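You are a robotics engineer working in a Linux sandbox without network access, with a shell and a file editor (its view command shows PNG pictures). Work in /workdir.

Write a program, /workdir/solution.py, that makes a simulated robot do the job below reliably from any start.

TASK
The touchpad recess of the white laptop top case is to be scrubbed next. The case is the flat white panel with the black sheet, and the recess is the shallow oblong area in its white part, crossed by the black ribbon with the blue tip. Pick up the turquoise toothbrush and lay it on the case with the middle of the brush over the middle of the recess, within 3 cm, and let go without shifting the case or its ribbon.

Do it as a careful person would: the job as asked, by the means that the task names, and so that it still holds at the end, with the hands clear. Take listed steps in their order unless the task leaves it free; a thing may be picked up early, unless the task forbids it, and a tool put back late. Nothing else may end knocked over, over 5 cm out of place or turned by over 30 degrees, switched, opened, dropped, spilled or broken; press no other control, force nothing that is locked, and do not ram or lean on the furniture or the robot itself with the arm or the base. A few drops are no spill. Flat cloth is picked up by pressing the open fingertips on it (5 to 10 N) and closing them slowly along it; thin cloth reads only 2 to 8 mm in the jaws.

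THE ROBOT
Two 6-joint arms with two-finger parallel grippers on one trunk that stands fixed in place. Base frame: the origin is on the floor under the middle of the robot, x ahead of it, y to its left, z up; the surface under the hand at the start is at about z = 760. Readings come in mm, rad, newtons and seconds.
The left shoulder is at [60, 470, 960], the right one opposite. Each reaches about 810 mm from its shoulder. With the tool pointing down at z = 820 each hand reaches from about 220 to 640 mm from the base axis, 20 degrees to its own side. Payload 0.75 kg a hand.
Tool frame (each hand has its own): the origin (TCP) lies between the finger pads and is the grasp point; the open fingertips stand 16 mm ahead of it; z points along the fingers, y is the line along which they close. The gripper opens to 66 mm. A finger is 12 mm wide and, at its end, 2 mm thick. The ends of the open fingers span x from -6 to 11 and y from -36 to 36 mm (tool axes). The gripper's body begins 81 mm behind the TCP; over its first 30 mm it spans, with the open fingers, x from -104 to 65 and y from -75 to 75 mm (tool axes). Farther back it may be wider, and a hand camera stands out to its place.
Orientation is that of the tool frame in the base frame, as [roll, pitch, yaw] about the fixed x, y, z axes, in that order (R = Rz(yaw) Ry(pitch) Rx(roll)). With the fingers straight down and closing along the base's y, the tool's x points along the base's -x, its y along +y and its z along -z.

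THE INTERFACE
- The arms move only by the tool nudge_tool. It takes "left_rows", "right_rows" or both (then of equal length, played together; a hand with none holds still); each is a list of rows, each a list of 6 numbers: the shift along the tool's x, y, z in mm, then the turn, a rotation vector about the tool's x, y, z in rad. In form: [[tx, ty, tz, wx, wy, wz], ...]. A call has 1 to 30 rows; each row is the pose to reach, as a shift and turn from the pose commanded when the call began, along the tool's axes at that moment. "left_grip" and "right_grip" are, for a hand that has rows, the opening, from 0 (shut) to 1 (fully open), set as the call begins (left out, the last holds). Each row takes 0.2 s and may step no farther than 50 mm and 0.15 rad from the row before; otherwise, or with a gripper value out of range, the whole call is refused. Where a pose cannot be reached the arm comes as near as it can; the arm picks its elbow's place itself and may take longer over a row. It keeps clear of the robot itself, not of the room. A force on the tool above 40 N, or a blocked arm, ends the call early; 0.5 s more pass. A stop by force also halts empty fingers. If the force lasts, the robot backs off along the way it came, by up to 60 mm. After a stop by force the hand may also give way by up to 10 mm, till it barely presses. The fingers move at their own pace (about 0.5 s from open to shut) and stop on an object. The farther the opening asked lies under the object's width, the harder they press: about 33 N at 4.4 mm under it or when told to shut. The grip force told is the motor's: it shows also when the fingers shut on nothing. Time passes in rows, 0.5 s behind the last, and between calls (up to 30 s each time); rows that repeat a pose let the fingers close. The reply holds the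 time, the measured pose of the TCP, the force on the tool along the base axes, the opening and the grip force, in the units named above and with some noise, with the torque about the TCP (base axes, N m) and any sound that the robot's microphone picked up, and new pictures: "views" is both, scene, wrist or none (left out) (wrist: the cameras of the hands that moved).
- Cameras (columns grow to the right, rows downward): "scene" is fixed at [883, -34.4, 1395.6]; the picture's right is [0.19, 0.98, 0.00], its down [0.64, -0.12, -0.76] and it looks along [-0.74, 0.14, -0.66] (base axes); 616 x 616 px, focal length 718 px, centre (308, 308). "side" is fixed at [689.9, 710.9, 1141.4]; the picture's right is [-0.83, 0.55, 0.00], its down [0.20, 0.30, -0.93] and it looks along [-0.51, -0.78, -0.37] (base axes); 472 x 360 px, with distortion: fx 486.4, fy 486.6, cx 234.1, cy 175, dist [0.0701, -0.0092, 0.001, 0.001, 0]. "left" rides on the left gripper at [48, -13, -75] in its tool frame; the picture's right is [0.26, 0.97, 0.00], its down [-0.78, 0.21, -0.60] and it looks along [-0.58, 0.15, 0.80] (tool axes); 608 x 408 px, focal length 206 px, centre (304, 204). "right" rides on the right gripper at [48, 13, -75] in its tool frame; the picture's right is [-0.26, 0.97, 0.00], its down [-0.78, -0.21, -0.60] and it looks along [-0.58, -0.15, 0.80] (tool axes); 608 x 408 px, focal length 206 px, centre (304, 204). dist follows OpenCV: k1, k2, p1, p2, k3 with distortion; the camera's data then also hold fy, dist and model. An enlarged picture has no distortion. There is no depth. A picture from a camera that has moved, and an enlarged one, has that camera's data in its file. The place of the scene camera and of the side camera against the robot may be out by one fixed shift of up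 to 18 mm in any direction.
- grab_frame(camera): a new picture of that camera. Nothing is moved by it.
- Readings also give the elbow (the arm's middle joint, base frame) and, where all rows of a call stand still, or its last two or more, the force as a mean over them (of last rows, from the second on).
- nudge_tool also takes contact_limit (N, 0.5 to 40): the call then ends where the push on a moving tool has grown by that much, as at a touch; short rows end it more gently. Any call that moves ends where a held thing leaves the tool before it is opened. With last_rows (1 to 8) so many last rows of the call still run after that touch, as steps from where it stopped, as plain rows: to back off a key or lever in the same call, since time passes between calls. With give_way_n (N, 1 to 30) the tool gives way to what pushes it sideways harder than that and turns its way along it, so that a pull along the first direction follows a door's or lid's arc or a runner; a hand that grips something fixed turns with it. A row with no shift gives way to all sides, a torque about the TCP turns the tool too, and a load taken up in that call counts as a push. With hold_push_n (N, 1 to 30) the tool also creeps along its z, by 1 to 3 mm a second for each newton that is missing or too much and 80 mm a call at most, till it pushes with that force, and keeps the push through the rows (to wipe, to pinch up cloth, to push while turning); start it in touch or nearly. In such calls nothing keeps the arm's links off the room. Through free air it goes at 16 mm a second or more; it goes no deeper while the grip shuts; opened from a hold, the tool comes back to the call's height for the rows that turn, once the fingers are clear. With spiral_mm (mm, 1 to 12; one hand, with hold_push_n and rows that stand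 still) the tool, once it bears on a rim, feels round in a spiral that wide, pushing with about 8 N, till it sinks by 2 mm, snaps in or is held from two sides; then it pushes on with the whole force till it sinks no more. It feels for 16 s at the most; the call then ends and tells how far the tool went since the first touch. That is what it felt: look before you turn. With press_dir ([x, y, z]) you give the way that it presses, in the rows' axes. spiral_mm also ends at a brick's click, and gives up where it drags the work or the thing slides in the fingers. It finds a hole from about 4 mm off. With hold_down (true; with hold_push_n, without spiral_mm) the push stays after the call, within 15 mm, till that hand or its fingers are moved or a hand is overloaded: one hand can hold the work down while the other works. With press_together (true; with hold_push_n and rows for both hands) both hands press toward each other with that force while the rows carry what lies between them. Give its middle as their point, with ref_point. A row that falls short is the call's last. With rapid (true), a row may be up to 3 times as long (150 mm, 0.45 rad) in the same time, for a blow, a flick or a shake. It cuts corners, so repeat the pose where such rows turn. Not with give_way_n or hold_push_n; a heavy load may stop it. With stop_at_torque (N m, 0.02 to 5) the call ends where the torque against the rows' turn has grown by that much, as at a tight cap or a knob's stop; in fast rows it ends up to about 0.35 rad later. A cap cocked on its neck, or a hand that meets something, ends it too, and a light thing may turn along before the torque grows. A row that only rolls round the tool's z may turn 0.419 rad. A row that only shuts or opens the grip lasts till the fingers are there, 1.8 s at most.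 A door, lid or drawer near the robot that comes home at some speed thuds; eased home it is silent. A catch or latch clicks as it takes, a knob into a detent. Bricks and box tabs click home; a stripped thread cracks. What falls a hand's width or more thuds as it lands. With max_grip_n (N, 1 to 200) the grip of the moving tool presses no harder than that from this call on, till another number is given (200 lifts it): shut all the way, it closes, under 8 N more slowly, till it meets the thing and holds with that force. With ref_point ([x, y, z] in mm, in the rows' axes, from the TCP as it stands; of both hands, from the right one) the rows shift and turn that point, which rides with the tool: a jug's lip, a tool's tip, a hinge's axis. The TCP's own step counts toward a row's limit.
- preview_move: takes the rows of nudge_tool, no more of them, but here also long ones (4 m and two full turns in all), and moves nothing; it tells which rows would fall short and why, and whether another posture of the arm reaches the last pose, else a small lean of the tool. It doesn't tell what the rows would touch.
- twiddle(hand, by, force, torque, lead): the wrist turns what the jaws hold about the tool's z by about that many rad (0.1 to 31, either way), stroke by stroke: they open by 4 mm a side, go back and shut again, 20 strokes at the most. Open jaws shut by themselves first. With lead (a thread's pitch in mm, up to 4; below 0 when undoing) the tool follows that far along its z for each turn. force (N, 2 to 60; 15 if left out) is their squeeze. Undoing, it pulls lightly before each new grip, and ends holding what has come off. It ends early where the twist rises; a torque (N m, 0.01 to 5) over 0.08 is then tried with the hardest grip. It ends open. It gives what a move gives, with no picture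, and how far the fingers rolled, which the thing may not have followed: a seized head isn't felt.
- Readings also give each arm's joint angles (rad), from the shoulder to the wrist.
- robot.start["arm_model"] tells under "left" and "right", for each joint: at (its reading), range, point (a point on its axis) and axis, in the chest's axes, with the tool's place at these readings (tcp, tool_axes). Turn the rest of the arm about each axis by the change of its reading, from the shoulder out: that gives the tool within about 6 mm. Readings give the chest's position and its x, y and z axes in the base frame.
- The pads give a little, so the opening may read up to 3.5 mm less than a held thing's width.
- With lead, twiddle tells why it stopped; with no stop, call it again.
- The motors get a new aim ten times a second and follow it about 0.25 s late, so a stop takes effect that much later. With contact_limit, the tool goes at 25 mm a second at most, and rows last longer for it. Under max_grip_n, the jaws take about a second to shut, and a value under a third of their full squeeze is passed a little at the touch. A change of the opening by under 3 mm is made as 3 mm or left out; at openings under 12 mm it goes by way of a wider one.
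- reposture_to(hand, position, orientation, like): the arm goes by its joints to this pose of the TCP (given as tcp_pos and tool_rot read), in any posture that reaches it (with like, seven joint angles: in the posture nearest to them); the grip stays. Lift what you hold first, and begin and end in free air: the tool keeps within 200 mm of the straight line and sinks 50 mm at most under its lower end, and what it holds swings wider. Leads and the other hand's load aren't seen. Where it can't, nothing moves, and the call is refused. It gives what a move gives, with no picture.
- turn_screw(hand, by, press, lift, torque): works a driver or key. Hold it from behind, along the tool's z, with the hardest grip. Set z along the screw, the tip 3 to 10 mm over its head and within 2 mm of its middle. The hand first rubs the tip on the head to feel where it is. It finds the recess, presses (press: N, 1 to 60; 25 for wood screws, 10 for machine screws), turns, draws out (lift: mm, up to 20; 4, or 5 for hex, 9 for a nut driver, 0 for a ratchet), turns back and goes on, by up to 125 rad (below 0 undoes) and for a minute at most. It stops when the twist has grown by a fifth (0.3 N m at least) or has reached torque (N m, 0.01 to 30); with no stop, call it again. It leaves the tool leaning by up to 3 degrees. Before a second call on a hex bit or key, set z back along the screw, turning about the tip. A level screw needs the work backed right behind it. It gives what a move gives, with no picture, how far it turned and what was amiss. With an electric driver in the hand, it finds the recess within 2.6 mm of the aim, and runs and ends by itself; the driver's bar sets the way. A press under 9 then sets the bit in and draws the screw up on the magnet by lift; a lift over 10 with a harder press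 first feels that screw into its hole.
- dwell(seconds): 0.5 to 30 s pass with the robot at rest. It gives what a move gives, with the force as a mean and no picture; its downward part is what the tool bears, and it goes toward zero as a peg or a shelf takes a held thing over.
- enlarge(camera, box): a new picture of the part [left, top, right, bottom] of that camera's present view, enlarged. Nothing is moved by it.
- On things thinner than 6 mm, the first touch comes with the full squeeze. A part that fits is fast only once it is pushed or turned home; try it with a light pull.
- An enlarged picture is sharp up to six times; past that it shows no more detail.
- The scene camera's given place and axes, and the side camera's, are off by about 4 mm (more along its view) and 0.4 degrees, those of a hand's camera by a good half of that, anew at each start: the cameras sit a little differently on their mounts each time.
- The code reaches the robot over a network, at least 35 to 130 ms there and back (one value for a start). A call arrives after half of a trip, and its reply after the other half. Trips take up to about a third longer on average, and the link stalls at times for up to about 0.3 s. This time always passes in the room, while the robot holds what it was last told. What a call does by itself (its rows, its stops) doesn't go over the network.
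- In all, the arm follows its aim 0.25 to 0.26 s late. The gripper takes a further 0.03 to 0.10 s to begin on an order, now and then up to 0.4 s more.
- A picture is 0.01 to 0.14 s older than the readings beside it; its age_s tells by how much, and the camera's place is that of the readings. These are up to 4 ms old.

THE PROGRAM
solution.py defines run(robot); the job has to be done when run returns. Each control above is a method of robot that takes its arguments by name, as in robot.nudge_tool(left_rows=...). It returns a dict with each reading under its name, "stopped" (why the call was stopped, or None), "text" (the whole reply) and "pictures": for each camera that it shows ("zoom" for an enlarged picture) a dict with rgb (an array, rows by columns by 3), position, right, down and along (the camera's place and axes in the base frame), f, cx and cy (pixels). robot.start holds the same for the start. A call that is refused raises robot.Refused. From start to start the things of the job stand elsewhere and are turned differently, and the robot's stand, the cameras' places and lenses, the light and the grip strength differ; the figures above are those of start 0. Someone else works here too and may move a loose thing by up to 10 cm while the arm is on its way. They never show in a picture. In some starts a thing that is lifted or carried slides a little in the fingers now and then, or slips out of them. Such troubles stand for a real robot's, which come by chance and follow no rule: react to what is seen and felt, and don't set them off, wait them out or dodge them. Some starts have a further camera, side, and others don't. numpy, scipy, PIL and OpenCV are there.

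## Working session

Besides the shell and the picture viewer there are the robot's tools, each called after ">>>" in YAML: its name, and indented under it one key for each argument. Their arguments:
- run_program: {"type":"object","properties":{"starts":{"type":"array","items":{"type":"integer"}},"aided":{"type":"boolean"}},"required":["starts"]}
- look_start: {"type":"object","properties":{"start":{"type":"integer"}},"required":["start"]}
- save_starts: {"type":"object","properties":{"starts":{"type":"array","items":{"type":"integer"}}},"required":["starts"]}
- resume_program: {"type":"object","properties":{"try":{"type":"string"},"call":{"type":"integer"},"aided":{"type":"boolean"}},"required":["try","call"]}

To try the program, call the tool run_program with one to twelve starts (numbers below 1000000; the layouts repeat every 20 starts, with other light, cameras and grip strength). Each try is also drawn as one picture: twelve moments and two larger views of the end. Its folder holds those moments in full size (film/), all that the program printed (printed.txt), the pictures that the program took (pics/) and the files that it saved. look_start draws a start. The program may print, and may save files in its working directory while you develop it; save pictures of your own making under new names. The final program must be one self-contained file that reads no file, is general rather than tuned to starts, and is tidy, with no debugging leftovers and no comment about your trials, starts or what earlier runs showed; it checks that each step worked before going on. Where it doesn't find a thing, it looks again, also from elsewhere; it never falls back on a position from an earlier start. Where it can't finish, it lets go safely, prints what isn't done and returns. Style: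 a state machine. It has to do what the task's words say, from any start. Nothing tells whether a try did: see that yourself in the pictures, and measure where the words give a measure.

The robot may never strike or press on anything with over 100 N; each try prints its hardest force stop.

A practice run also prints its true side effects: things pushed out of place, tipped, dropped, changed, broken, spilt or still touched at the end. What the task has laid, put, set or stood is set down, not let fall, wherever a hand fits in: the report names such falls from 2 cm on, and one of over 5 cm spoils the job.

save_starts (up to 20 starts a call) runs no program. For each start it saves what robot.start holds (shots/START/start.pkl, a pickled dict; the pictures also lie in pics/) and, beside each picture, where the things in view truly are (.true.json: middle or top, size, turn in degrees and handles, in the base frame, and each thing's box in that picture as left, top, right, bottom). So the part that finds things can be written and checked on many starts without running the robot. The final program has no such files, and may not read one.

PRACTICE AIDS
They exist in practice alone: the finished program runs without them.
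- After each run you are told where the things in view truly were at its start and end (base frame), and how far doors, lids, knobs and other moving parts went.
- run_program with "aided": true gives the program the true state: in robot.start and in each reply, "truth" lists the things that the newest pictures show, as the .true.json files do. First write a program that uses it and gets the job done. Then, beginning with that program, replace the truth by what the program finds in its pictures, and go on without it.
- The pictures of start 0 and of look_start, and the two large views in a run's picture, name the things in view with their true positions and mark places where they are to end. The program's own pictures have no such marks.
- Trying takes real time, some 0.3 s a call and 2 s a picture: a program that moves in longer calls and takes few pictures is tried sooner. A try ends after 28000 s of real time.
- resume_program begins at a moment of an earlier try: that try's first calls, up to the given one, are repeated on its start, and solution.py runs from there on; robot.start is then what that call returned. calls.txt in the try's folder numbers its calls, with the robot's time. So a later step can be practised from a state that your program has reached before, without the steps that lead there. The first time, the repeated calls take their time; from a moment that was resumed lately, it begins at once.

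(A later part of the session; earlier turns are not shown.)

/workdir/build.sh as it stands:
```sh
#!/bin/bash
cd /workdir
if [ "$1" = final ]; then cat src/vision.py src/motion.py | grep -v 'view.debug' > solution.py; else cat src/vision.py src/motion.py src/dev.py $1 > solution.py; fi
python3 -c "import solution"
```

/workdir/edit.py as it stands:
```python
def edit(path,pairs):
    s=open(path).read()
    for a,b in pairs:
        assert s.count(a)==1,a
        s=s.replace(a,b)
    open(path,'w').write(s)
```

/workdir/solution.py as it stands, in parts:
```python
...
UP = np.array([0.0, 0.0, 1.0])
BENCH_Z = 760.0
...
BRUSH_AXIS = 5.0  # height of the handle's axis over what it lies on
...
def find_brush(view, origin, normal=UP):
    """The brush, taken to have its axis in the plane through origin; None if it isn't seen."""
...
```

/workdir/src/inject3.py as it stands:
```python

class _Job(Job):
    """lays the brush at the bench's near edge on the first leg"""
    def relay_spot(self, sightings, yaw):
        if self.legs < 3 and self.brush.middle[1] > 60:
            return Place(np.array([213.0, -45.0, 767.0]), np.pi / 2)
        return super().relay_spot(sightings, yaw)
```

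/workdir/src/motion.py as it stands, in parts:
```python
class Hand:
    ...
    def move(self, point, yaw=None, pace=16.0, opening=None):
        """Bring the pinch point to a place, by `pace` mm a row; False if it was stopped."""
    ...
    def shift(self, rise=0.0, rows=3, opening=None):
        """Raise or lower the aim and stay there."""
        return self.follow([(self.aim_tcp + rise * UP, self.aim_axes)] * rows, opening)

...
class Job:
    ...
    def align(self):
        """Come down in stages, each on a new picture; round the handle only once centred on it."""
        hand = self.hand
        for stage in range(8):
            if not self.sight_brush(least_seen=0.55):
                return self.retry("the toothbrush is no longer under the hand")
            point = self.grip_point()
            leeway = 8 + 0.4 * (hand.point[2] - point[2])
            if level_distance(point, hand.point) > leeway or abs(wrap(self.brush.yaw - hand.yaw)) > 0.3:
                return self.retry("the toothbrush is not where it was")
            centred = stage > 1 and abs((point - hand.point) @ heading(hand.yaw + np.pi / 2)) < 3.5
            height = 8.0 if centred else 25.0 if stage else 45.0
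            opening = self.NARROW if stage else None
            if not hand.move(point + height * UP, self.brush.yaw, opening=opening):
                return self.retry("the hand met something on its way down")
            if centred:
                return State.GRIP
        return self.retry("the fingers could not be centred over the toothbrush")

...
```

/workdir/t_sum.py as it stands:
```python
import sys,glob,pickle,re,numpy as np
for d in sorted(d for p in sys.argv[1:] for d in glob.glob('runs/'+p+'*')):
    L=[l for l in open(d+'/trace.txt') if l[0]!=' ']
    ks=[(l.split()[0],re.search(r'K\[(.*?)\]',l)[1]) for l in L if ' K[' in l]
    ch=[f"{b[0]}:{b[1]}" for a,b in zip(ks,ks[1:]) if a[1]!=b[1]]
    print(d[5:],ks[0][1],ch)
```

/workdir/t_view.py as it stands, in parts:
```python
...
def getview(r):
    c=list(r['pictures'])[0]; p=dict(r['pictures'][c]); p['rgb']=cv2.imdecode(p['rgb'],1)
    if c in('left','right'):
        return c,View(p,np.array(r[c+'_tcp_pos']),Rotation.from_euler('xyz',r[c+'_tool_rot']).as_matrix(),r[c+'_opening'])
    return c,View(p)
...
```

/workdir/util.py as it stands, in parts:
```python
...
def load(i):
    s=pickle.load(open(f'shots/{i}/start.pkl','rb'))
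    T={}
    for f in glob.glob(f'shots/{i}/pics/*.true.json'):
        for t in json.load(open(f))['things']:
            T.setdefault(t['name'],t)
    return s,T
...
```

```bash
cd /workdir && ls runs/024*; for d in runs/024*247*; do echo $d; grep -v '^  ' $d/trace.txt | head -120; done
```

```text
runs/024_start240:
calls.txt
film
film.png
log.pkl
pics
printed.txt
solution.py
trace.txt

runs/024_start244:
calls.txt
film
film.png
log.pkl
pics
printed.txt
solution.py
trace.txt

runs/024_start247:
calls.txt
film
film.png
log.pkl
pics
printed.txt
solution.py
trace.txt
runs/024_start247
SURVEY>APPROACH l t0 pt[437 255 977] tilt[-3 -1] B[343 258]91 m0.98 C[ 387 -126  768]0 m0.96 P[213 -45]90 |true [356, 262, 768] -90 0 K[446, -99] R[330, -104, 766]
APPROACH>ALIGN l t10 pt[348 292 858] tilt[-3 -1] C[ 387 -126  768]0 m0.96 |true [356, 262, 768] -90 0
ALIGN>GRIP l t15 pt[354 299 773] tilt[-3 -1] B[356 262]94 m0.99 |true [356, 262, 768] -90 0
GRIP>CARRY l t29 pt[354 298 812] tilt[-3 -1] s37 dr0/3 sk2 gh3.9 o14.4 |true [356, 263, 810] -89 2 K[446, -99] R[330, -104, 766]
CARRY>AIM l t36 pt[217  -7 809] tilt[-3 -1] s36 dr0/3 sk2 gh3.9 o14.3 |true [215, -43, 808] -93 10
AIM>LOWER l t36 pt[217  -7 809] tilt[-3 -1] C[ 387 -126  768]0 m0.95 P[213 -45]90 |true [214, -44, 808] -94 10 K[446, -99] R[330, -104, 766]
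LOWER>RELEASE l t48 pt[213  -8 769] tilt[-3 -1] s37 dr0/3 sk1 gh3.9 o14.3 |true [209, -45, 768] -94 10 K[446, -99] R[330, -104, 766]
RELEASE>WITHDRAW l t53 pt[212  -7 770] tilt[-3 -1] |true [206, -44, 768] -94 0 K[446, -99] R[330, -104, 766]
WITHDRAW>SURVEY l t56 pt[214  -9 856] tilt[-3 -1] |true [206, -44, 768] -94 0
SURVEY>APPROACH r t56 pt[ 284 -296  983] tilt[-3  3] B[194 -50]86 m0.96 C[ 387 -126  768]0 m0.96 P[ 387 -126]90 |true [206, -44, 768] -94 0 K[446, -99] R[330, -104, 766]
APPROACH>ALIGN r t67 pt[200 -21 852] tilt[-3  3] C[ 387 -126  768]0 m0.96 |true [206, -44, 768] -94 0
ALIGN>WITHDRAW r t70 pt[208 -17 835] tilt[-3  3] B[217 -56]88 m0.98 |true [206, -44, 768] -94 0
WITHDRAW>SURVEY r t71 pt[209 -16 862] tilt[-3  3] |true [206, -44, 768] -94 0
SURVEY>APPROACH r t71 pt[209 -16 862] tilt[-3  3] B[194 -50]86 m0.96 C[ 387 -126  768]0 m0.96 P[ 387 -126]90 |true [206, -44, 768] -94 0 K[446, -99] R[330, -104, 766]
APPROACH>ALIGN r t74 pt[199 -10 864] tilt[-3  3] C[ 387 -126  768]0 m0.96 |true [206, -44, 768] -94 0
ALIGN>WITHDRAW r t77 pt[206 -18 835] tilt[-3  3] B[217 -56]88 m0.98 |true [206, -44, 768] -94 0
WITHDRAW>SURVEY r t79 pt[208 -13 867] tilt[-3  3] |true [206, -44, 768] -94 0
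SURVEY>APPROACH r t79 pt[208 -13 867] tilt[-3  3] B[194 -49]86 m0.96 C[ 388 -126  768]0 m0.96 P[ 388 -126]90 |true [206, -44, 768] -94 0 K[446, -99] R[330, -104, 766]
APPROACH>ALIGN r t82 pt[200 -12 859] tilt[-3  3] C[ 388 -126  768]0 m0.96 |true [206, -44, 768] -94 0
ALIGN>WITHDRAW r t85 pt[207 -15 836] tilt[-3  3] B[217 -56]88 m0.99 |true [206, -44, 768] -94 0
WITHDRAW>SURVEY r t87 pt[208  -8 868] tilt[-3  3] |true [206, -44, 768] -94 0
SURVEY>APPROACH r t87 pt[208  -8 868] tilt[-3  3] B[194 -49]86 m0.96 C[ 387 -126  768]0 m0.96 P[ 387 -126]90 |true [206, -44, 768] -94 0 K[446, -99] R[330, -104, 766]
APPROACH>ALIGN r t90 pt[199 -14 850] tilt[-3  3] C[ 387 -126  768]0 m0.96 |true [206, -44, 768] -94 0
ALIGN>WITHDRAW r t93 pt[205 -16 832] tilt[-3  3] B[217 -56]88 m0.99 |true [206, -44, 768] -94 0
WITHDRAW>SURVEY r t94 pt[205 -12 862] tilt[-3  3] |true [206, -44, 768] -94 0
SURVEY>APPROACH r t94 pt[205 -12 862] tilt[-3  3] B[194 -49]86 m0.96 C[ 387 -126  768]0 m0.96 P[ 387 -126]90 |true [206, -44, 768] -94 0 K[446, -99] R[330, -104, 766]
APPROACH>ALIGN r t98 pt[202 -12 859] tilt[-3  3] C[ 387 -126  768]0 m0.96 |true [206, -44, 768] -94 0
ALIGN>WITHDRAW r t101 pt[209 -15 832] tilt[-3  3] B[217 -55]88 m0.99 |true [206, -44, 768] -94 0
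WITHDRAW>SURVEY r t102 pt[207 -12 863] tilt[-3  3] |true [206, -44, 768] -94 0
SURVEY>APPROACH r t102 pt[207 -12 863] tilt[-3  3] B[194 -49]86 m0.96 C[ 387 -126  768]0 m0.96 P[ 387 -126]90 |true [206, -44, 768] -94 0 K[446, -99] R[330, -104, 766]
APPROACH>ALIGN r t106 pt[201 -11 860] tilt[-3  3] C[ 387 -126  768]0 m0.96 |true [206, -44, 768] -94 0
ALIGN>WITHDRAW r t109 pt[207 -19 830] tilt[-3  3] B[217 -56]88 m0.99 |true [206, -44, 768] -94 0
WITHDRAW>SURVEY r t110 pt[209 -16 860] tilt[-3  3] |true [206, -44, 768] -94 0
SURVEY>APPROACH r t110 pt[209 -16 860] tilt[-3  3] B[194 -50]86 m0.96 C[ 388 -126  768]0 m0.96 P[ 388 -126]90 |true [206, -44, 768] -94 0 K[446, -99] R[330, -104, 766]
APPROACH>ALIGN r t114 pt[201 -11 861] tilt[-3  3] C[ 388 -126  768]0 m0.96 |true [206, -44, 768] -94 0
ALIGN>GRIP r t121 pt[218 -19 774] tilt[-3  3] B[217 -56]88 m0.99 |true [206, -44, 768] -94 0
GRIP>CARRY r t137 pt[219 -20 809] tilt[-3  3] s35 dr0/3 sk-1 gh1.8 o14.2 |true [207, -43, 811] -93 9 K[446, -99] R[330, -104, 766]
CARRY>WITHDRAW r t140 pt[283 -44 799] tilt[-3  3] s33 dr-3/3 sk-1 gh1.8 o0.0 |true [265, -45, 768] -66 0
WITHDRAW>SURVEY r t141 pt[285 -42 854] tilt[-3  3] |true [265, -45, 768] -66 0
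SURVEY>APPROACH r t141 pt[285 -42 854] tilt[-3  5] B[253 -48]115 m0.98 C[ 388 -126  768]0 m0.96 P[ 388 -126]90 |true [265, -45, 768] -66 0 K[446, -99] R[330, -104, 766]
APPROACH>ALIGN r t145 pt[241 -15 872] tilt[-4  4] C[ 408 -127  767]1 m0.81 |true [265, -45, 768] -66 0
ALIGN>GRIP r t151 pt[261 -21 773] tilt[-4  4] B[276 -54]116 m0.98 |true [265, -45, 768] -66 0
GRIP>CARRY r t171 pt[262 -23 808] tilt[-4  4] s35 dr0/3 sk-1 gh0.9 o0.0 |true [263, -40, 768] -66 0 K[446, -99] R[330, -104, 766]
CARRY>WITHDRAW r t171 pt[262 -23 808] tilt[-4  4] s35 dr0/3 sk-1 gh0.9 o0.0 |true [263, -40, 768] -66 0
WITHDRAW>SURVEY r t172 pt[261 -21 855] tilt[-4  4] |true [263, -40, 768] -66 0
SURVEY>APPROACH r t172 pt[261 -21 855] tilt[-4  4] B[251 -45]115 m0.97 C[ 387 -126  768]0 m0.96 P[ 387 -126]90 |true [263, -40, 768] -66 0 K[446, -99] R[330, -104, 766]
APPROACH>ALIGN r t176 pt[239 -10 858] tilt[-3  6] C[ 413 -122  765]-1 m0.71 |true [263, -40, 768] -66 0
ALIGN>GRIP r t181 pt[261 -13 775] tilt[-3  6] B[275 -49]116 m0.98 |true [263, -40, 768] -66 0
GRIP>CARRY r t199 pt[261 -13 807] tilt[-3  6] s39 dr0/3 sk-2 gh0.8 o14.7 |true [265, -39, 810] -68 2 K[446, -99] R[330, -104, 766]
CARRY>WITHDRAW r t202 pt[353 -64 813] tilt[-3  6] s40 dr0/3 sk-2 gh0.8 o0.0 |true [333, -62, 772] -39 4
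WITHDRAW>SURVEY r t203 pt[355 -63 854] tilt[-3  6] |true [333, -62, 772] -39 4
SURVEY>APPROACH r t203 pt[355 -63 854] tilt[-3  4] B[321 -65]141 m0.96 C[ 387 -126  768]0 m0.96 P[ 387 -126]90 |true [333, -62, 772] -39 4 K[446, -99] R[330, -104, 770]
APPROACH>ALIGN r t209 pt[316 -52 851] tilt[-3  4] C[ 410 -129  770]2 m0.86 |true [333, -62, 772] -39 4
ALIGN>GRIP r t214 pt[319 -51 773] tilt[-3  4] B[345 -72]142 m0.97 |true [333, -62, 772] -39 4
GRIP>CARRY r t232 pt[316 -52 807] tilt[-3  4] s32 dr0/-3 sk2 gh-0.1 o13.9 |true [331, -62, 814] -38 3 K[446, -99] R[330, -104, 766]
CARRY>AIM r t237 pt[388 -96 815] tilt[-3  4] s29 dr0/-3 sk0 gh-0.1 o13.6 |true [381, -114, 821] -91 3
AIM>LOWER r t237 pt[387 -96 815] tilt[-3  3] C[ 405 -131  766]1 m0.99 P[ 404 -126]91 |true [381, -114, 821] -91 3 K[446, -99] R[330, -104, 766]
LOWER>RELEASE r t253 pt[406 -95 770] tilt[-3  3] s30 dr3/-3 sk0 gh-0.1 o13.6 |true [400, -114, 776] -90 1 K[446, -99] R[330, -104, 766]
RELEASE>WITHDRAW r t261 pt[407 -97 771] tilt[-3  3] |true [402, -116, 774] -90 6 K[445, -99] R[330, -104, 768]
WITHDRAW>SURVEY r t265 pt[407 -95 855] tilt[-3  3] |true [402, -116, 774] -90 6
SURVEY>CLEAR r t265 pt[407 -95 855] tilt[-4  5] B[ 391 -120]91 m0.97 C[ 405 -130  765]1 m0.96 P[ 404 -127]91 |true [402, -116, 774] -90 6 K[445, -99] R[330, -104, 768]
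CLEAR>SURVEY r t273 pt[ 285 -294  995] tilt[-4  5] |true [402, -116, 774] -90 6
SURVEY>FINISH r t273 pt[ 285 -295  995] tilt[-3  3] B[ 391 -120]91 m0.97 C[ 387 -126  768]0 m0.96 P[ 404 -127]91 |true [402, -116, 774] -90 6 K[445, -99] R[330, -104, 768]
FINISH>END r t273 pt[ 285 -295  995] tilt[-3  3] |true [402, -116, 774] -90 6
```

```bash
cd /workdir && grep -n -B2 -A8 'APPROACH>ALIGN r t67' runs/024_start247/trace.txt | cut -c1-260; cat runs/024_start247/printed.txt | head -30; cat t_pics.py; cat t_view.py
```

```text
45-  APPROACH r t65.0 at [218.8 -80.  890. ] r421 lag -2.2 4.6 F [-7.6, -16.5, -0.9] o 66.0 
46-  APPROACH r t66.8 at [202.3 -20.8 862.7] r471 lag -1.6 4.0 F [-7.5, -21.1, -1.2] o 66.0 
47:APPROACH>ALIGN r t67 pt[200 -21 852] tilt[-3  3] C[ 387 -126  768]0 m0.96 |true [206, -44, 768] -94 0
48-  ALIGN    r t68.3 at [210.9 -16.5 847. ] r478 lag -1.1 30.2 F [2.3, 3.0, 5.7] o 66.0  SHORT 3: the arm would meet the robot's body; short by 8.0 mm and 0.017 rad)
49-  ALIGN    r t69.6 at [210.1 -16.7 845.8] r477 lag -1.2 49.0 F [2.1, 1.2, 4.4] o 32.0  SHORT : the arm would meet the robot's body; short by 16.0 mm and 0.017 rad)
50-ALIGN>WITHDRAW r t70 pt[208 -17 835] tilt[-3  3] B[217 -56]88 m0.98 |true [206, -44, 768] -94 0
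51-  WITHDRAW r t71.0 at [211.2 -15.9 873. ] r479 lag -5.1 -7.9 F [-5.1, -12.0, -4.3] o 66.0 
52-WITHDRAW>SURVEY r t71 pt[209 -16 862] tilt[-3  3] |true [206, -44, 768] -94 0
53-SURVEY>APPROACH r t71 pt[209 -16 862] tilt[-3  3] B[194 -50]86 m0.96 C[ 387 -126  768]0 m0.96 P[ 387 -126]90 |true [206, -44, 768] -94 0 K[446, -99] R[330, -104, 766]
54-  APPROACH r t74.5 at [201.8 -10.3 874.2] r481 lag -1.3 0.6 F [3.5, 8.1, 4.3] o 66.0 
55-APPROACH>ALIGN r t74 pt[199 -10 864] tilt[-3  3] C[ 387 -126  768]0 m0.96 |true [206, -44, 768] -94 0
Trying again: the toothbrush is no longer under the hand.
Trying again: the toothbrush is no longer under the hand.
Trying again: the toothbrush is no longer under the hand.
Trying again: the toothbrush is no longer under the hand.
Trying again: the toothbrush is no longer under the hand.
Trying again: the toothbrush is no longer under the hand.
The right hand was stopped: stopped in row 7 (right hand): the held thing left the tool; the commanded pose is now the measured one
Trying again: the toothbrush slipped out of the fingers.
The right hand was stopped: stopped in row 7 (right hand): the held thing left the tool; the commanded pose is now the measured one
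Trying again: the toothbrush slipped out of the fingers.
The right hand was stopped: stopped in row 8 (right hand): the held thing left the tool; the commanded pose is now the measured one
Trying again: the toothbrush slipped out of the fingers.
The brush's middle lies 7 mm from the middle of the recess.
The brush's middle lies 7 mm from the middle of the recess.
Done: the toothbrush lies over the touchpad recess, and the hands are clear.
import sys,pickle,cv2,numpy as np
from t_view import *
tiles=[]
for spec in sys.argv[1:]:
    d,ids=spec.split(':'); log=pickle.load(open(f'runs/{d}/log.pkl','rb'))
    if ids=='?':
        print(d,' '.join(f"{i}:{st[:3]}{list(r['pictures'])[0][:2]}" for i,(st,r) in enumerate(log[:70]))); continue
    for i in map(int,ids.split(',')):
        st,r=log[i]; c,v=getview(r); img=cv2.resize(v.rgb.astype(np.uint8),(608,408))
        b=r['T']['old toothbrush']
        cv2.putText(img,f"{d} {i} {st} {b['centre']} t{b['tilt']}",(4,14),0,0.45,(255,255,0),1); tiles.append(img)
if tiles:
    if len(tiles)%2: tiles.append(tiles[0]*0)
    cv2.imwrite('pics/a.png',np.vstack([np.hstack(tiles[i:i+2]) for i in range(0,len(tiles),2)])[...,::-1])
import sys,pickle,cv2,numpy as np
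from solution import *
def getview(r):
    c=list(r['pictures'])[0]; p=dict(r['pictures'][c]); p['rgb']=cv2.imdecode(p['rgb'],1)
    if c in('left','right'):
        return c,View(p,np.array(r[c+'_tcp_pos']),Rotation.from_euler('xyz',r[c+'_tool_rot']).as_matrix(),r[c+'_opening'])
    return c,View(p)
if __name__=='__main__':
    log=pickle.load(open(f'runs/{sys.argv[1]}/log.pkl','rb'))
    tiles=[]
    for i in map(int,sys.argv[2:]):
        st,r=log[i]; c,v=getview(r)
        t=r['T'].get('laptop top case',{'centre':[470,-99,767]})
        near=Case(np.array(t['centre']),0.0)
        v.debug=None
        case=find_case(v,near)
        img=v.rgb.astype(np.uint8).copy(); s=(v.surfaces()*255).astype(np.uint8)
        if v.debug:
            pose,pts,ag,_=v.debug
            for q,a in zip(v.project(pts),ag): cv2.circle(img,tuple(q.round().astype(int).tolist()),1,(0,255,0) if a else (255,0,0),-1)
        print(i,st,c,case and (case.middle.round(),np.degrees(case.yaw).round(),round(case.match,2),np.degrees(Rotation.from_matrix(case.tilt).as_rotvec()).round(1)),t['centre'], v.debug and v.debug[3])
        tiles.append(cv2.resize(np.hstack([img,s]),(1216,408)))
    cv2.imwrite('pics/a.png',np.vstack(tiles)[...,::-1])
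```

```bash
cd /workdir && python3 t_pics.py '024_start247:?'
```

```text
024_start247 0:SURsc 1:SURsi 2:SURle 3:SURri 4:APPle 5:ALIle 6:ALIle 7:GRIle 8:GRIle 9:GRIle 10:CARle 11:CARle 12:CARle 13:AIMsc 14:AIMsi 15:AIMle 16:AIMri 17:LOWle 18:SURsc 19:SURsi 20:SURle 21:SURri 22:APPri 23:ALIri 24:ALIri 25:SURsc 26:SURsi 27:SURle 28:SURri 29:APPri 30:ALIri 31:ALIri 32:SURsc 33:SURsi 34:SURle 35:SURri 36:APPri 37:ALIri 38:ALIri 39:SURsc 40:SURsi 41:SURle 42:SURri 43:APPri 44:ALIri 45:ALIri 46:SURsc 47:SURsi 48:SURle 49:SURri 50:APPri 51:ALIri 52:ALIri 53:SURsc 54:SURsi 55:SURle 56:SURri 57:APPri 58:ALIri 59:ALIri 60:SURsc 61:SURsi 62:SURle 63:SURri 64:APPri 65:ALIri 66:ALIri 67:ALIri 68:GRIri 69:GRIri
```

```bash
cd /workdir && python3 t_pics.py '024_start247:22,23,24,66' && cat > t_one.py <<'EOF'
import sys,pickle
from t_view import *
log=pickle.load(open(f'runs/{sys.argv[1]}/log.pkl','rb'))
import solution
for i in map(int,sys.argv[2:]):
    st,r=log[i]; c,v=getview(r)
    old=solution.credible; solution.credible=lambda v,b: True
    print(i,st,find_brush(v,(BENCH_Z+BRUSH_AXIS)*UP), r[c+'_opening'], r[c+'_tcp_pos'])
    solution.credible=old
EOF
python3 t_one.py 024_start247 22 23 24 64 65 66 67
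```

```text
22 APPROACH Brush(middle=array([218.92089177, -63.42037624, 765.        ]), yaw=np.float64(1.5342364392054915), match=np.float64(0.989978635241061), seen=np.float64(1.0)) 66.0 [202.3, -20.8, 862.7]
23 ALIGN Brush(middle=array([218.48518237, -62.25284706, 765.        ]), yaw=np.float64(1.5283233741799451), match=np.float64(0.9903222462474335), seen=np.float64(1.0)) 66.0 [210.9, -16.5, 847.0]
24 ALIGN Brush(middle=array([218.11889214, -62.34251016, 765.        ]), yaw=np.float64(1.5202724631383702), match=np.float64(0.9986385735777423), seen=np.float64(0.49751013912418496)) 32.0 [210.1, -16.7, 845.8]
64 APPROACH Brush(middle=array([219.97127323, -64.34984051, 765.        ]), yaw=np.float64(1.5330653933492553), match=np.float64(0.991664754375537), seen=np.float64(1.0)) 66.0 [203.8, -10.9, 871.2]
65 ALIGN Brush(middle=array([218.72489849, -62.94352459, 765.        ]), yaw=np.float64(1.531942563996862), match=np.float64(0.9945978723338513), seen=np.float64(1.0)) 66.0 [212.4, -13.9, 845.5]
66 ALIGN Brush(middle=array([218.3086852 , -61.56164648, 765.        ]), yaw=np.float64(1.5184339698210745), match=np.float64(0.9894659366360692), seen=np.float64(0.5379810736348547)) 32.0 [211.7, -14.9, 843.7]
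67 ALIGN Brush(middle=array([217.12520275, -59.65392007, 765.        ]), yaw=np.float64(1.5268020989798923), match=np.float64(0.9899750683076932), seen=np.float64(1.0)) 32.0 [218.9, -18.8, 804.4]
```

View /workdir/pics/a.png

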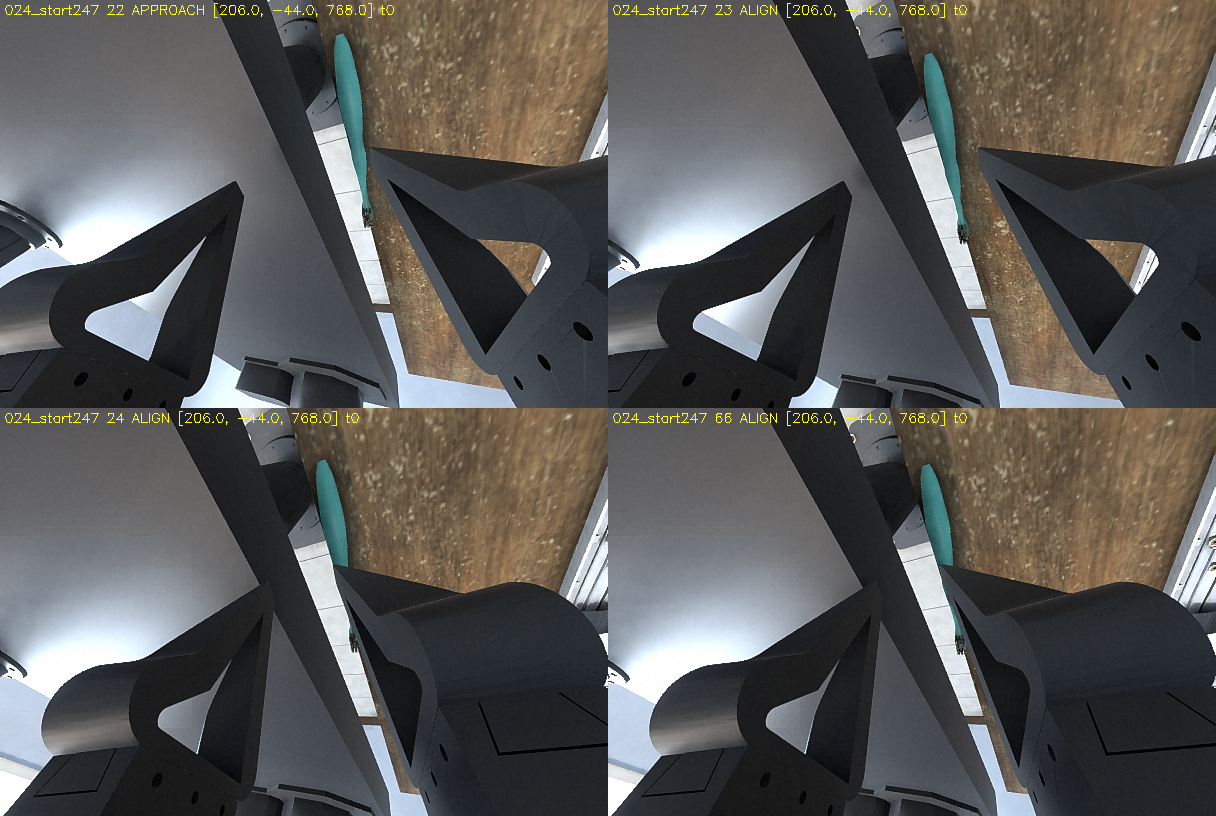

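```bash
cd /workdir && python3 - <<'EOF'
from edit import edit
edit('src/motion.py',[("""            opening = self.NARROW if stage else None
            if not hand.move(point + height * UP, self.brush.yaw, opening=opening):
""","""            if stage == 1:
                hand.shift(rows=1, opening=self.NARROW)
            if not hand.move(point + height * UP, self.brush.yaw):
""")])
EOF
./build.sh src/inject3.py
```

```text
(no output)
```

>>> run_program:
  starts: [240,247]
  aided: true

```text
start 240: the program ran to its end; ended at 139 s after 133 calls; force stops 0; side effects: none; picture: runs/025_start240/film.png
truly, at the start (base frame, mm): old toothbrush middle [381.0, 280.0, 768.0], turned -90.0 degrees; touchpad recess top [398.0, -121.0, 767.0], turned -90.0 degrees; keyboard ribbon middle [381.0, -116.0, 769.0], its own corners [[330.0, -104.0, 766.0], [330.0, -128.0, 766.0], [433.0, -128.0, 768.0], [433.0, -104.0, 768.0]], 100% lying open; laptop top case middle [446.0, -99.0, 767.0], turned -90.0 degrees; screw tray middle [663.0, 310.0, 776.0], turned -109.0 degrees; touchpad bracket middle [598.0, 102.0, 762.0], turned -94.0 degrees; coin cell middle [691.0, 373.0, 766.0], turned -90.0 degrees; memory module middle [790.0, 270.0, 868.0], turned -93.0 degrees; top tower drawer middle [815.0, 265.0, 967.0], slid to 0.0 (shut 0.0, open 95.0); fourth tower drawer middle [815.0, 263.0, 920.0], slid to 0.0 (shut 0.0, open 95.0); antistatic wrap middle [822.0, 231.0, 993.0], its own corners [[770.0, 320.0, 1005.0], [733.0, 187.0, 961.0], [872.0, 169.0, 933.0], [908.0, 293.0, 995.0]], 70% lying open; memory module middle [815.0, 270.0, 915.0], turned -85.0 degrees; drawer tower middle [815.0, 262.0, 881.0], turned -90.0 degrees;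 microfibre cloth middle [568.0, 618.0, 763.0], its own corners [[479.0, 700.0, 763.0], [486.0, 534.0, 763.0], [652.0, 538.0, 763.0], [646.0, 704.0, 763.0]], 100% lying open; third tower drawer middle [815.0, 263.0, 873.0], slid to 0.0 (shut 0.0, open 95.0)
truly, at the end (base frame, mm): old toothbrush middle [401.0, -118.0, 774.0], turned -88.0 degrees; touchpad recess top [398.0, -121.0, 767.0], turned -90.0 degrees; keyboard ribbon middle [382.0, -116.0, 768.0], its own corners [[330.0, -105.0, 766.0], [331.0, -129.0, 766.0], [433.0, -128.0, 768.0], [433.0, -104.0, 768.0]], 100% lying open; laptop fan middle [549.0, -348.0, 772.0], turned to -0.0 degrees (shut 0.0, open 360.0); laptop top case middle [446.0, -99.0, 767.0], turned -90.0 degrees; opened laptop middle [567.0, -443.0, 769.0], turned -100.0 degrees; hard drive middle [604.0, -382.0, 778.0], turned -78.0 degrees; screw tray middle [663.0, 310.0, 776.0], turned -109.0 degrees
truly, parts that move: top tower drawer slides from 0 (shut) to 95 (open) mm: 0 at the start, 0 to 0 on the way, 0 at the end; fourth tower drawer slides from 0 (shut) to 95 (open) mm: 0 at the start, 0 to 0 on the way, 0 at the end; third tower drawer slides from 0 (shut) to 95 (open) mm: 0 at the start, 0 to 0 on the way, 0 at the end; bottom tower drawer slides from 0 (shut) to 95 (open) mm: 0 at the start, 0 to 0 on the way, 0 at the end; second tower drawer slides from 0 (shut) to 95 (open) mm: 56 at the start, 56 to 56 on the way, 56 at the end; laptop lid turns from 0 (shut) to 130 (open) degrees: 108.5 at the start, 108.5 to 108.5 on the way, 108.5 at the end; laptop fan turns from 0 (shut) to 360 (open) degrees: -0 at the start, -0 to -0 on the way, -0 at the end
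The brush's middle lies 4 mm from the middle of the recess.
The brush's middle lies 5 mm from the middle of the recess.
Done: the toothbrush lies over the touchpad recess, and the hands are clear.

start 247: the program ran to its end; ended at 173 s after 166 calls; force stops 0; side effects: none; picture: runs/025_start247/film.png
truly, at the start (base frame, mm): old toothbrush middle [356.0, 262.0, 768.0], turned -90.0 degrees; touchpad recess top [398.0, -121.0, 767.0], turned -90.0 degrees; keyboard ribbon middle [381.0, -116.0, 769.0], its own corners [[330.0, -104.0, 766.0], [330.0, -128.0, 766.0], [433.0, -128.0, 768.0], [433.0, -104.0, 768.0]], 100% lying open; laptop top case middle [446.0, -99.0, 767.0], turned -90.0 degrees; touchpad bracket middle [598.0, 102.0, 762.0], turned -94.0 degrees; screw tray middle [663.0, 310.0, 776.0], turned -109.0 degrees; coin cell middle [691.0, 373.0, 766.0], turned -90.0 degrees; memory module middle [790.0, 270.0, 868.0], turned -93.0 degrees; top tower drawer middle [815.0, 265.0, 967.0], slid to 0.0 (shut 0.0, open 95.0); fourth tower drawer middle [815.0, 263.0, 920.0], slid to 0.0 (shut 0.0, open 95.0); memory module middle [815.0, 270.0, 915.0], turned -85.0 degrees; antistatic wrap middle [822.0, 231.0, 993.0], its own corners [[770.0, 320.0, 1005.0], [733.0, 187.0, 961.0], [872.0, 169.0, 933.0], [908.0, 293.0, 995.0]], 70% lying open; drawer tower middle [815.0, 262.0, 881.0], turned -90.0 degrees; third tower drawer middle [815.0, 263.0, 873.0], slid to 0.0 (shut 0.0, open 95.0); pink pry tool middle [769.0, 245.0, 774.0], turned -90.0 degrees; desoldering pump middle [814.0, 189.0, 840.0], turned -167.0 degrees
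truly, at the end (base frame, mm): old toothbrush middle [436.0, -123.0, 771.0], turned -92.0 degrees; touchpad recess top [437.0, -126.0, 767.0], turned -91.0 degrees; keyboard ribbon middle [420.0, -120.0, 769.0], its own corners [[369.0, -107.0, 766.0], [369.0, -131.0, 766.0], [471.0, -133.0, 768.0], [472.0, -109.0, 768.0]], 100% lying open; laptop fan middle [549.0, -348.0, 772.0], turned to -0.0 degrees (shut 0.0, open 360.0); laptop top case middle [485.0, -104.0, 767.0], turned -91.0 degrees; opened laptop middle [567.0, -443.0, 769.0], turned -100.0 degrees; hard drive middle [604.0, -382.0, 778.0], turned -78.0 degrees; screw tray middle [663.0, 310.0, 776.0], turned -109.0 degrees
truly, parts that move: top tower drawer slides from 0 (shut) to 95 (open) mm: 0 at the start, 0 to 0 on the way, 0 at the end; fourth tower drawer slides from 0 (shut) to 95 (open) mm: 0 at the start, 0 to 0 on the way, 0 at the end; third tower drawer slides from 0 (shut) to 95 (open) mm: 0 at the start, 0 to 0 on the way, 0 at the end; laptop fan turns from 0 (shut) to 360 (open) degrees: -0 at the start, -0 to -0 on the way, -0 at the end; laptop lid turns from 0 (shut) to 130 (open) degrees: 108.5 at the start, 108.5 to 108.5 on the way, 108.5 at the end
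The right hand was stopped: stopped in row 4 (right hand): the held thing left the tool; the commanded pose is now the measured one
Trying again: the toothbrush slipped out of the fingers.
The brush's middle lies 4 mm from the middle of the recess.
The brush's middle lies 3 mm from the middle of the recess.
Done: the toothbrush lies over the touchpad recess, and the hands are clear.
```

```bash
cd /workdir && grep -v '^  ' runs/025_start247/trace.txt | cut -c1-220; python3 t_sum.py 025
```

```text
SURVEY>APPROACH l t0 pt[437 255 977] tilt[-3 -1] B[343 258]91 m0.98 C[ 387 -126  768]0 m0.96 P[213 -45]90 |true [356, 262, 768] -90 0 K[446, -99] R[330, -104, 766]
APPROACH>ALIGN l t10 pt[348 291 859] tilt[-3 -1] C[ 387 -126  768]0 m0.96 |true [356, 262, 768] -90 0
ALIGN>GRIP l t17 pt[355 298 773] tilt[-3 -1] B[356 262]94 m0.99 |true [356, 262, 768] -90 0
GRIP>CARRY l t30 pt[356 299 812] tilt[-3 -1] s38 dr0/3 sk1 gh4.9 o14.4 |true [358, 263, 808] -89 2 K[446, -99] R[330, -104, 766]
CARRY>AIM l t37 pt[216  -9 809] tilt[-3 -1] s36 dr3/3 sk-0 gh4.9 o14.2 |true [213, -45, 806] -94 10
AIM>LOWER l t37 pt[216  -9 809] tilt[-3 -1] C[ 387 -126  768]0 m0.95 P[213 -45]90 |true [213, -45, 806] -94 10 K[446, -99] R[330, -104, 766]
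LOWER>RELEASE l t51 pt[212 -10 771] tilt[-3 -1] s36 dr3/3 sk-0 gh4.9 o14.2 |true [209, -46, 768] -93 10 K[446, -99] R[330, -104, 766]
RELEASE>WITHDRAW l t57 pt[211 -10 771] tilt[-3 -1] |true [206, -46, 768] -93 0 K[446, -99] R[330, -104, 766]
WITHDRAW>SURVEY l t61 pt[212 -12 855] tilt[-3 -1] |true [206, -46, 768] -93 0
SURVEY>APPROACH r t61 pt[ 283 -296  983] tilt[-3  3] B[193 -52]86 m0.96 C[ 387 -126  768]0 m0.95 P[ 387 -126]90 |true [206, -46, 768] -93 0 K[446, -99] R[330, -104, 766]
APPROACH>ALIGN r t71 pt[198 -22 853] tilt[-3  3] C[ 387 -126  768]0 m0.95 |true [206, -46, 768] -93 0
ALIGN>GRIP r t77 pt[217 -21 773] tilt[-3  3] B[216 -58]89 m0.99 |true [206, -46, 768] -93 0
GRIP>CARRY r t95 pt[218 -27 805] tilt[-3  3] s34 dr0/3 sk-2 gh2.7 o14.3 |true [205, -50, 801] -95 17 K[446, -99] R[330, -104, 766]
CARRY>WITHDRAW r t102 pt[331 -86 812] tilt[-3  3] s33 dr14/3 sk-19 gh2.7 o0.0 |true [309, -105, 765] -43 177
WITHDRAW>SURVEY r t104 pt[332 -85 854] tilt[-3  3] |true [309, -105, 765] -43 177
SURVEY>APPROACH r t104 pt[332 -85 854] tilt[-3  3] B[ 297 -109]138 m0.96 C[ 426 -130  768]-1 m0.97 P[ 426 -130]89 |true [309, -105, 765] -43 177 K[485, -104] R[369, -107, 766]
APPROACH>ALIGN r t109 pt[291 -95 853] tilt[-3  4] C[ 447 -131  769]1 m0.74 |true [309, -105, 765] -43 177
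ALIGN>GRIP r t115 pt[295 -93 774] tilt[-3  4] B[ 322 -117]139 m0.93 |true [309, -105, 765] -43 177
GRIP>CARRY r t132 pt[293 -93 806] tilt[-3  4] s33 dr0/-6 sk2 gh0.7 o14.0 |true [307, -105, 805] -41 176 K[485, -104] R[369, -107, 766]
CARRY>AIM r t138 pt[427 -96 808] tilt[-3  4] s32 dr0/-6 sk2 gh0.7 o14.0 |true [420, -120, 807] -92 178
AIM>LOWER r t138 pt[426 -96 808] tilt[-5  3] C[ 441 -134  765]0 m0.87 P[ 441 -133]90 |true [420, -120, 807] -92 178 K[485, -104] R[369, -107, 766]
LOWER>RELEASE r t151 pt[ 442 -101  774] tilt[-4  3] s32 dr0/-6 sk2 gh0.7 o14.0 |true [436, -125, 772] -92 177 K[485, -104] R[369, -107, 766]
RELEASE>WITHDRAW r t160 pt[ 442 -102  776] tilt[-4  3] |true [436, -123, 771] -92 176 K[485, -104] R[369, -107, 766]
WITHDRAW>SURVEY r t164 pt[ 442 -100  853] tilt[-4  3] |true [436, -123, 771] -92 176
SURVEY>CLEAR r t164 pt[ 443 -100  853] tilt[-5  4] B[ 423 -133]86 m0.96 C[ 426 -130  768]-1 m0.90 P[ 441 -133]90 |true [436, -123, 771] -92 176 K[485, -104] R[369, -107, 766]
CLEAR>SURVEY r t172 pt[ 288 -295 1000] tilt[-5  4] |true [436, -123, 771] -92 176
SURVEY>FINISH r t172 pt[ 288 -296 1000] tilt[-3  3] B[ 423 -130]87 m0.96 C[ 426 -130  768]-1 m0.96 P[ 441 -133]90 |true [436, -123, 771] -92 176 K[485, -104] R[369, -107, 766]
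FINISH>END r t172 pt[ 288 -296 1000] tilt[-3  3] |true [436, -123, 771] -92 176
025_start240 446, -99 []
025_start247 446, -99 ['SURVEY>APPROACH:485, -104']
```

```bash
cd /workdir && grep -n -A14 'GRIP>CARRY r t95' runs/025_start247/trace.txt | cut -c1-240; grep -B12 'GRIP>CARRY r t95' runs/025_start247/trace.txt | cut -c1-200; python3 t_pics.py '025_start247:?'; python3 - <<'EOF'
import pickle
log=pickle.load(open('runs/025_start247/log.pkl','rb'))
for i,(st,r) in enumerate(log[20:40],20):
    print(i,st,r['time_s'],r['T']['laptop top case']['centre'],r['T']['old toothbrush']['centre'],r['T']['old toothbrush']['tilt'], r['right_tcp_pos'])
EOF
```

```text
74:GRIP>CARRY r t95 pt[218 -27 805] tilt[-3  3] s34 dr0/3 sk-2 gh2.7 o14.3 |true [205, -50, 801] -95 17 K[446, -99] R[330, -104, 766]
75-  CARRY    r t97.1 at [219.1 -26.7 826. ] r471 lag -8.6 -19.8 F [0.0, -3.1, -10.9] o 14.3 
76-  CARRY    r t100.6 at [307.5 -71.3 805.8] r469 lag -11.0 -13.4 F [-18.0, 2.4, -1.6] o 17.7 
77-  CARRY    r t102.5 at [331.4 -85.7 823.3] r470 lag -4.8 -34.7 F [6.0, 9.5, 1.7] o 0.0 stopped in row 4 (right hand): the held thing left the tool; the commanded pose is now the measured one
78-CARRY>WITHDRAW r t102 pt[331 -86 812] tilt[-3  3] s33 dr14/3 sk-19 gh2.7 o0.0 |true [309, -105, 765] -43 177
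79-  WITHDRAW r t104.0 at [332.5 -84.2 865.3] r472 lag -3.8 -15.6 F [3.1, 5.0, -5.8] o 66.0 
80-WITHDRAW>SURVEY r t104 pt[332 -85 854] tilt[-3  3] |true [309, -105, 765] -43 177
81-SURVEY>APPROACH r t104 pt[332 -85 854] tilt[-3  3] B[ 297 -109]138 m0.96 C[ 426 -130  768]-1 m0.97 P[ 426 -130]89 |true [309, -105, 765] -43 177 K[485, -104] R[369, -107, 766]
82-  APPROACH r t107.5 at [273.9 -84.3 871. ] r441 lag -1.3 -10.6 F [10.5, 17.5, -2.5] o 66.0 
83-  APPROACH r t109.0 at [290.5 -95.  863.7] r440 lag -2.1 4.7 F [-11.4, -16.1, -1.0] o 66.0 
84-APPROACH>ALIGN r t109 pt[291 -95 853] tilt[-3  4] C[ 447 -131  769]1 m0.74 |true [309, -105, 765] -43 177
85-  ALIGN    r t111.0 at [300.1 -90.3 824.7] r449 lag 1.9 8.4 F [0.1, 3.1, 6.2] o 66.0 
86-  ALIGN    r t112.2 at [300.2 -90.9 823.8] r449 lag 1.5 7.5 F [2.7, 5.0, 6.1] o 32.0 
87-  ALIGN    r t113.6 at [298.5 -93.1 801.8] r446 lag 3.3 8.3 F [2.7, 3.6, 6.2] o 32.0 
88-  ALIGN    r t115.1 at [294.5 -92.9 784.6] r444 lag 3.7 8.9 F [2.9, 3.6, 5.1] o 32.0 
  GRIP     r t83.9 at [219.1 -22.3 775.7] r475 lag 0.3 1.9 F [3.2, 9.1, 5.7] o 31.7 
  GRIP     r t84.7 at [218.9 -22.3 775.7] r475 lag -1.7 -3.1 F [5.4, 15.4, 3.2] o 31.8 
  GRIP     r t85.5 at [218.9 -22.3 775.7] r475 lag -2.5 -5.1 F [1.0, 3.3, -2.1] o 31.9 
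  GRIP     r t86.3 at [218.9 -22.5 775.7] r475 lag -3.4 -7.1 F [4.2, 12.1, -1.4] o 32.0 
  GRIP     r t87.1 at [219.1 -22.7 775.6] r475 lag -4.3 -9.2 F [2.7, 8.5, -4.9] o 32.0 
  GRIP     r t87.9 at [218.9 -23.1 775.8] r474 lag -5.5 -11.0 F [7.4, 21.0, -4.9] o 32.0 
  GRIP     r t88.7 at [218.8 -23.1 775.8] r474 lag -6.2 -13.1 F [4.7, 14.5, -6.4] o 32.0 
  GRIP     r t89.6 at [218.5 -24.2 776.1] r473 lag -8.1 -14.8 F [3.7, 9.9, -7.3] o 32.0 
  GRIP     r t90.4 at [218.7 -24.3 776.2] r473 lag -8.8 -16.7 F [0.8, 5.6, -8.1] o 32.0 
  GRIP     r t91.2 at [219.1 -23.6 777.5] r474 lag -8.7 -17.5 F [4.4, 13.5, -7.8] o 32.0 
  GRIP     r t93.2 at [219.3 -23.4 778.6] r474 lag -8.5 -16.4 F [4.2, 11.1, -1.7] o 14.3 
  GRIP     r t95.4 at [219.5 -26.5 816. ] r471 lag -8.8 -19.6 F [-1.3, -3.2, -9.8] o 14.3 
GRIP>CARRY r t95 pt[218 -27 805] tilt[-3  3] s34 dr0/3 sk-2 gh2.7 o14.3 |true [205, -50, 801] -95 17 K[446, -99] R[330, -104, 766]
025_start247 0:SURsc 1:SURsi 2:SURle 3:SURri 4:APPle 5:ALIle 6:ALIle 7:GRIle 8:GRIle 9:GRIle 10:CARle 11:CARle 12:CARle 13:AIMsc 14:AIMsi 15:AIMle 16:AIMri 17:LOWle 18:SURsc 19:SURsi 20:SURle 21:SURri 22:APPri 23:ALIri 24:ALIri 25:GRIri 26:GRIri 27:GRIri 28:CARri 29:CARri 30:CARri 31:SURsc 32:SURsi 33:SURle 34:SURri 35:APPri 36:APPri 37:ALIri 38:ALIri 39:GRIri 40:GRIri 41:GRIri 42:CARri 43:CARri 44:CARri 45:LOWri 46:SURsc 47:SURsi 48:SURle 49:SURri 50:SURsc 51:SURsi 52:SURle 53:SURri
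20 SURVEY 60.9 [446.0, -99.0, 767.0] [206.0, -46.0, 768.0] 0 [283.5, -295.6, 994.3]
21 SURVEY 60.9 [446.0, -99.0, 767.0] [206.0, -46.0, 768.0] 0 [283.5, -295.6, 994.3]
22 APPROACH 71.2 [446.0, -99.0, 767.0] [206.0, -46.0, 768.0] 0 [200.7, -22.3, 863.2]
23 ALIGN 72.7 [446.0, -99.0, 767.0] [206.0, -46.0, 768.0] 0 [208.4, -17.8, 846.6]
24 ALIGN 75.4 [446.0, -99.0, 767.0] [206.0, -46.0, 768.0] 0 [218.3, -19.4, 802.9]
25 GRIP 77.0 [446.0, -99.0, 767.0] [206.0, -46.0, 768.0] 0 [218.3, -21.2, 783.6]
26 GRIP 91.2 [446.0, -99.0, 767.0] [206.0, -46.0, 768.0] 0 [219.1, -23.6, 777.5]
27 GRIP 93.2 [446.0, -99.0, 767.0] [206.0, -46.0, 768.0] 1 [219.3, -23.4, 778.6]
28 CARRY 95.4 [446.0, -99.0, 767.0] [205.0, -50.0, 801.0] 17 [219.5, -26.5, 816.0]
29 CARRY 97.1 [446.0, -99.0, 767.0] [205.0, -50.0, 811.0] 17 [219.1, -26.7, 826.0]
30 CARRY 100.6 [485.0, -95.0, 767.0] [323.0, -82.0, 786.0] 16 [307.5, -71.3, 805.8]
31 SURVEY 104.0 [485.0, -104.0, 767.0] [309.0, -105.0, 765.0] 177 [332.5, -84.2, 865.3]
32 SURVEY 104.0 [485.0, -104.0, 767.0] [309.0, -105.0, 765.0] 177 [332.5, -84.2, 865.3]
33 SURVEY 104.0 [485.0, -104.0, 767.0] [309.0, -105.0, 765.0] 177 [332.5, -84.2, 865.3]
34 SURVEY 104.0 [485.0, -104.0, 767.0] [309.0, -105.0, 765.0] 177 [332.5, -84.2, 865.3]
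35 APPROACH 107.5 [485.0, -104.0, 767.0] [309.0, -105.0, 765.0] 177 [273.9, -84.3, 871.0]
36 APPROACH 109.0 [485.0, -104.0, 767.0] [309.0, -105.0, 765.0] 177 [290.5, -95.0, 863.7]
37 ALIGN 111.0 [485.0, -104.0, 767.0] [309.0, -105.0, 765.0] 177 [300.1, -90.3, 824.7]
38 ALIGN 113.6 [485.0, -104.0, 767.0] [309.0, -105.0, 765.0] 177 [298.5, -93.1, 801.8]
39 GRIP 115.1 [485.0, -104.0, 767.0] [309.0, -105.0, 765.0] 177 [294.5, -92.9, 784.6]
```

```bash
cd /workdir && cat > t_carry.py <<'EOF'
import sys,glob,re,numpy as np
rows=[]
for pre in sys.argv[1:]:
  for f in sorted(glob.glob(f'runs/{pre}*/trace.txt')):
    prev=None
    for l in open(f):
        m=re.match(r'  (\w+) +([lr]) t([\d.]+) at \[(.*?)\] r(\d+) lag ([-\d.]+) ([-\d.]+) F .* o ([\d.]+) (.*)',l)
        if not m: continue
        p=np.array(m[4].split(),float)
        cur=(m[1],p,int(m[5]),float(m[6]),float(m[7]),m[9])
        if m[1]=='CARRY' and prev and not m[9] and np.linalg.norm((p-prev[1])[:2])>25:
            rows.append((p[2],prev[1][2],prev[2],cur[2],prev[4],cur[4],np.linalg.norm((p-prev[1])[:2]),f[5:18],m[3]))
        prev=cur
rows.sort()
z=np.array([r[0] for r in rows]); print(len(z),np.percentile(z,[0,5,25,50,75,95,100]))
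for r in rows[:14]+rows[-8:]: print('z %.0f from %.0f r %d->%d lag %.0f->%.0f len %.0f %s t%s'%r)
EOF
python3 t_carry.py 01 02
```

```text
250 [803.4   809.925 819.85  823.15  828.975 836.155 861.7  ]
z 803 from 811 r 508->510 lag -18->-2 len 147 010_start20/t t86.5
z 804 from 825 r 494->488 lag -17->-14 len 146 024_start244/ t102.1
z 806 from 826 r 471->469 lag -20->-13 len 99 025_start247/ t100.6
z 806 from 824 r 563->584 lag -19->-9 len 28 019_start208/ t137.1
z 807 from 810 r 482->533 lag -17->2 len 54 010_start3/tr t109.4
z 807 from 811 r 365->423 lag -10->2 len 129 010_start40/t t41.6
z 807 from 820 r 507->504 lag -18->-7 len 76 014_start47/t t100.1
z 807 from 812 r 359->427 lag -9->2 len 148 010_start3/tr t35.2
z 808 from 810 r 263->361 lag -6->2 len 180 010_start20/t t37.1
z 808 from 825 r 540->535 lag -18->-9 len 97 011_start3/tr t102.0
z 808 from 812 r 359->428 lag -8->3 len 121 010_start28/t t32.5
z 809 from 826 r 538->533 lag -17->-9 len 81 013_start3/tr t102.8
z 810 from 807 r 423->517 lag 2->-0 len 131 010_start40/t t44.8
z 810 from 813 r 538->548 lag -18->4 len 145 010_start3/tr t165.8
z 839 from 835 r 385->522 lag 2->1 len 167 014_start47/t t42.1
z 839 from 835 r 497->497 lag -17->-13 len 155 024_start240/ t93.0
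z 842 from 845 r 522->526 lag -0->17 len 34 018_start103/ t145.3
z 844 from 838 r 527->509 lag -17->-12 len 94 014_start51/t t96.1
z 844 from 844 r 509->501 lag -12->-12 len 68 014_start51/t t99.4
z 845 from 834 r 557->579 lag -1->5 len 59 015_start55/t t108.3
z 858 from 828 r 543->544 lag -18->-17 len 103 012_start3/tr t95.8
z 862 from 824 r 507->504 lag -18->-15 len 75 012_start38/t t132.8
```

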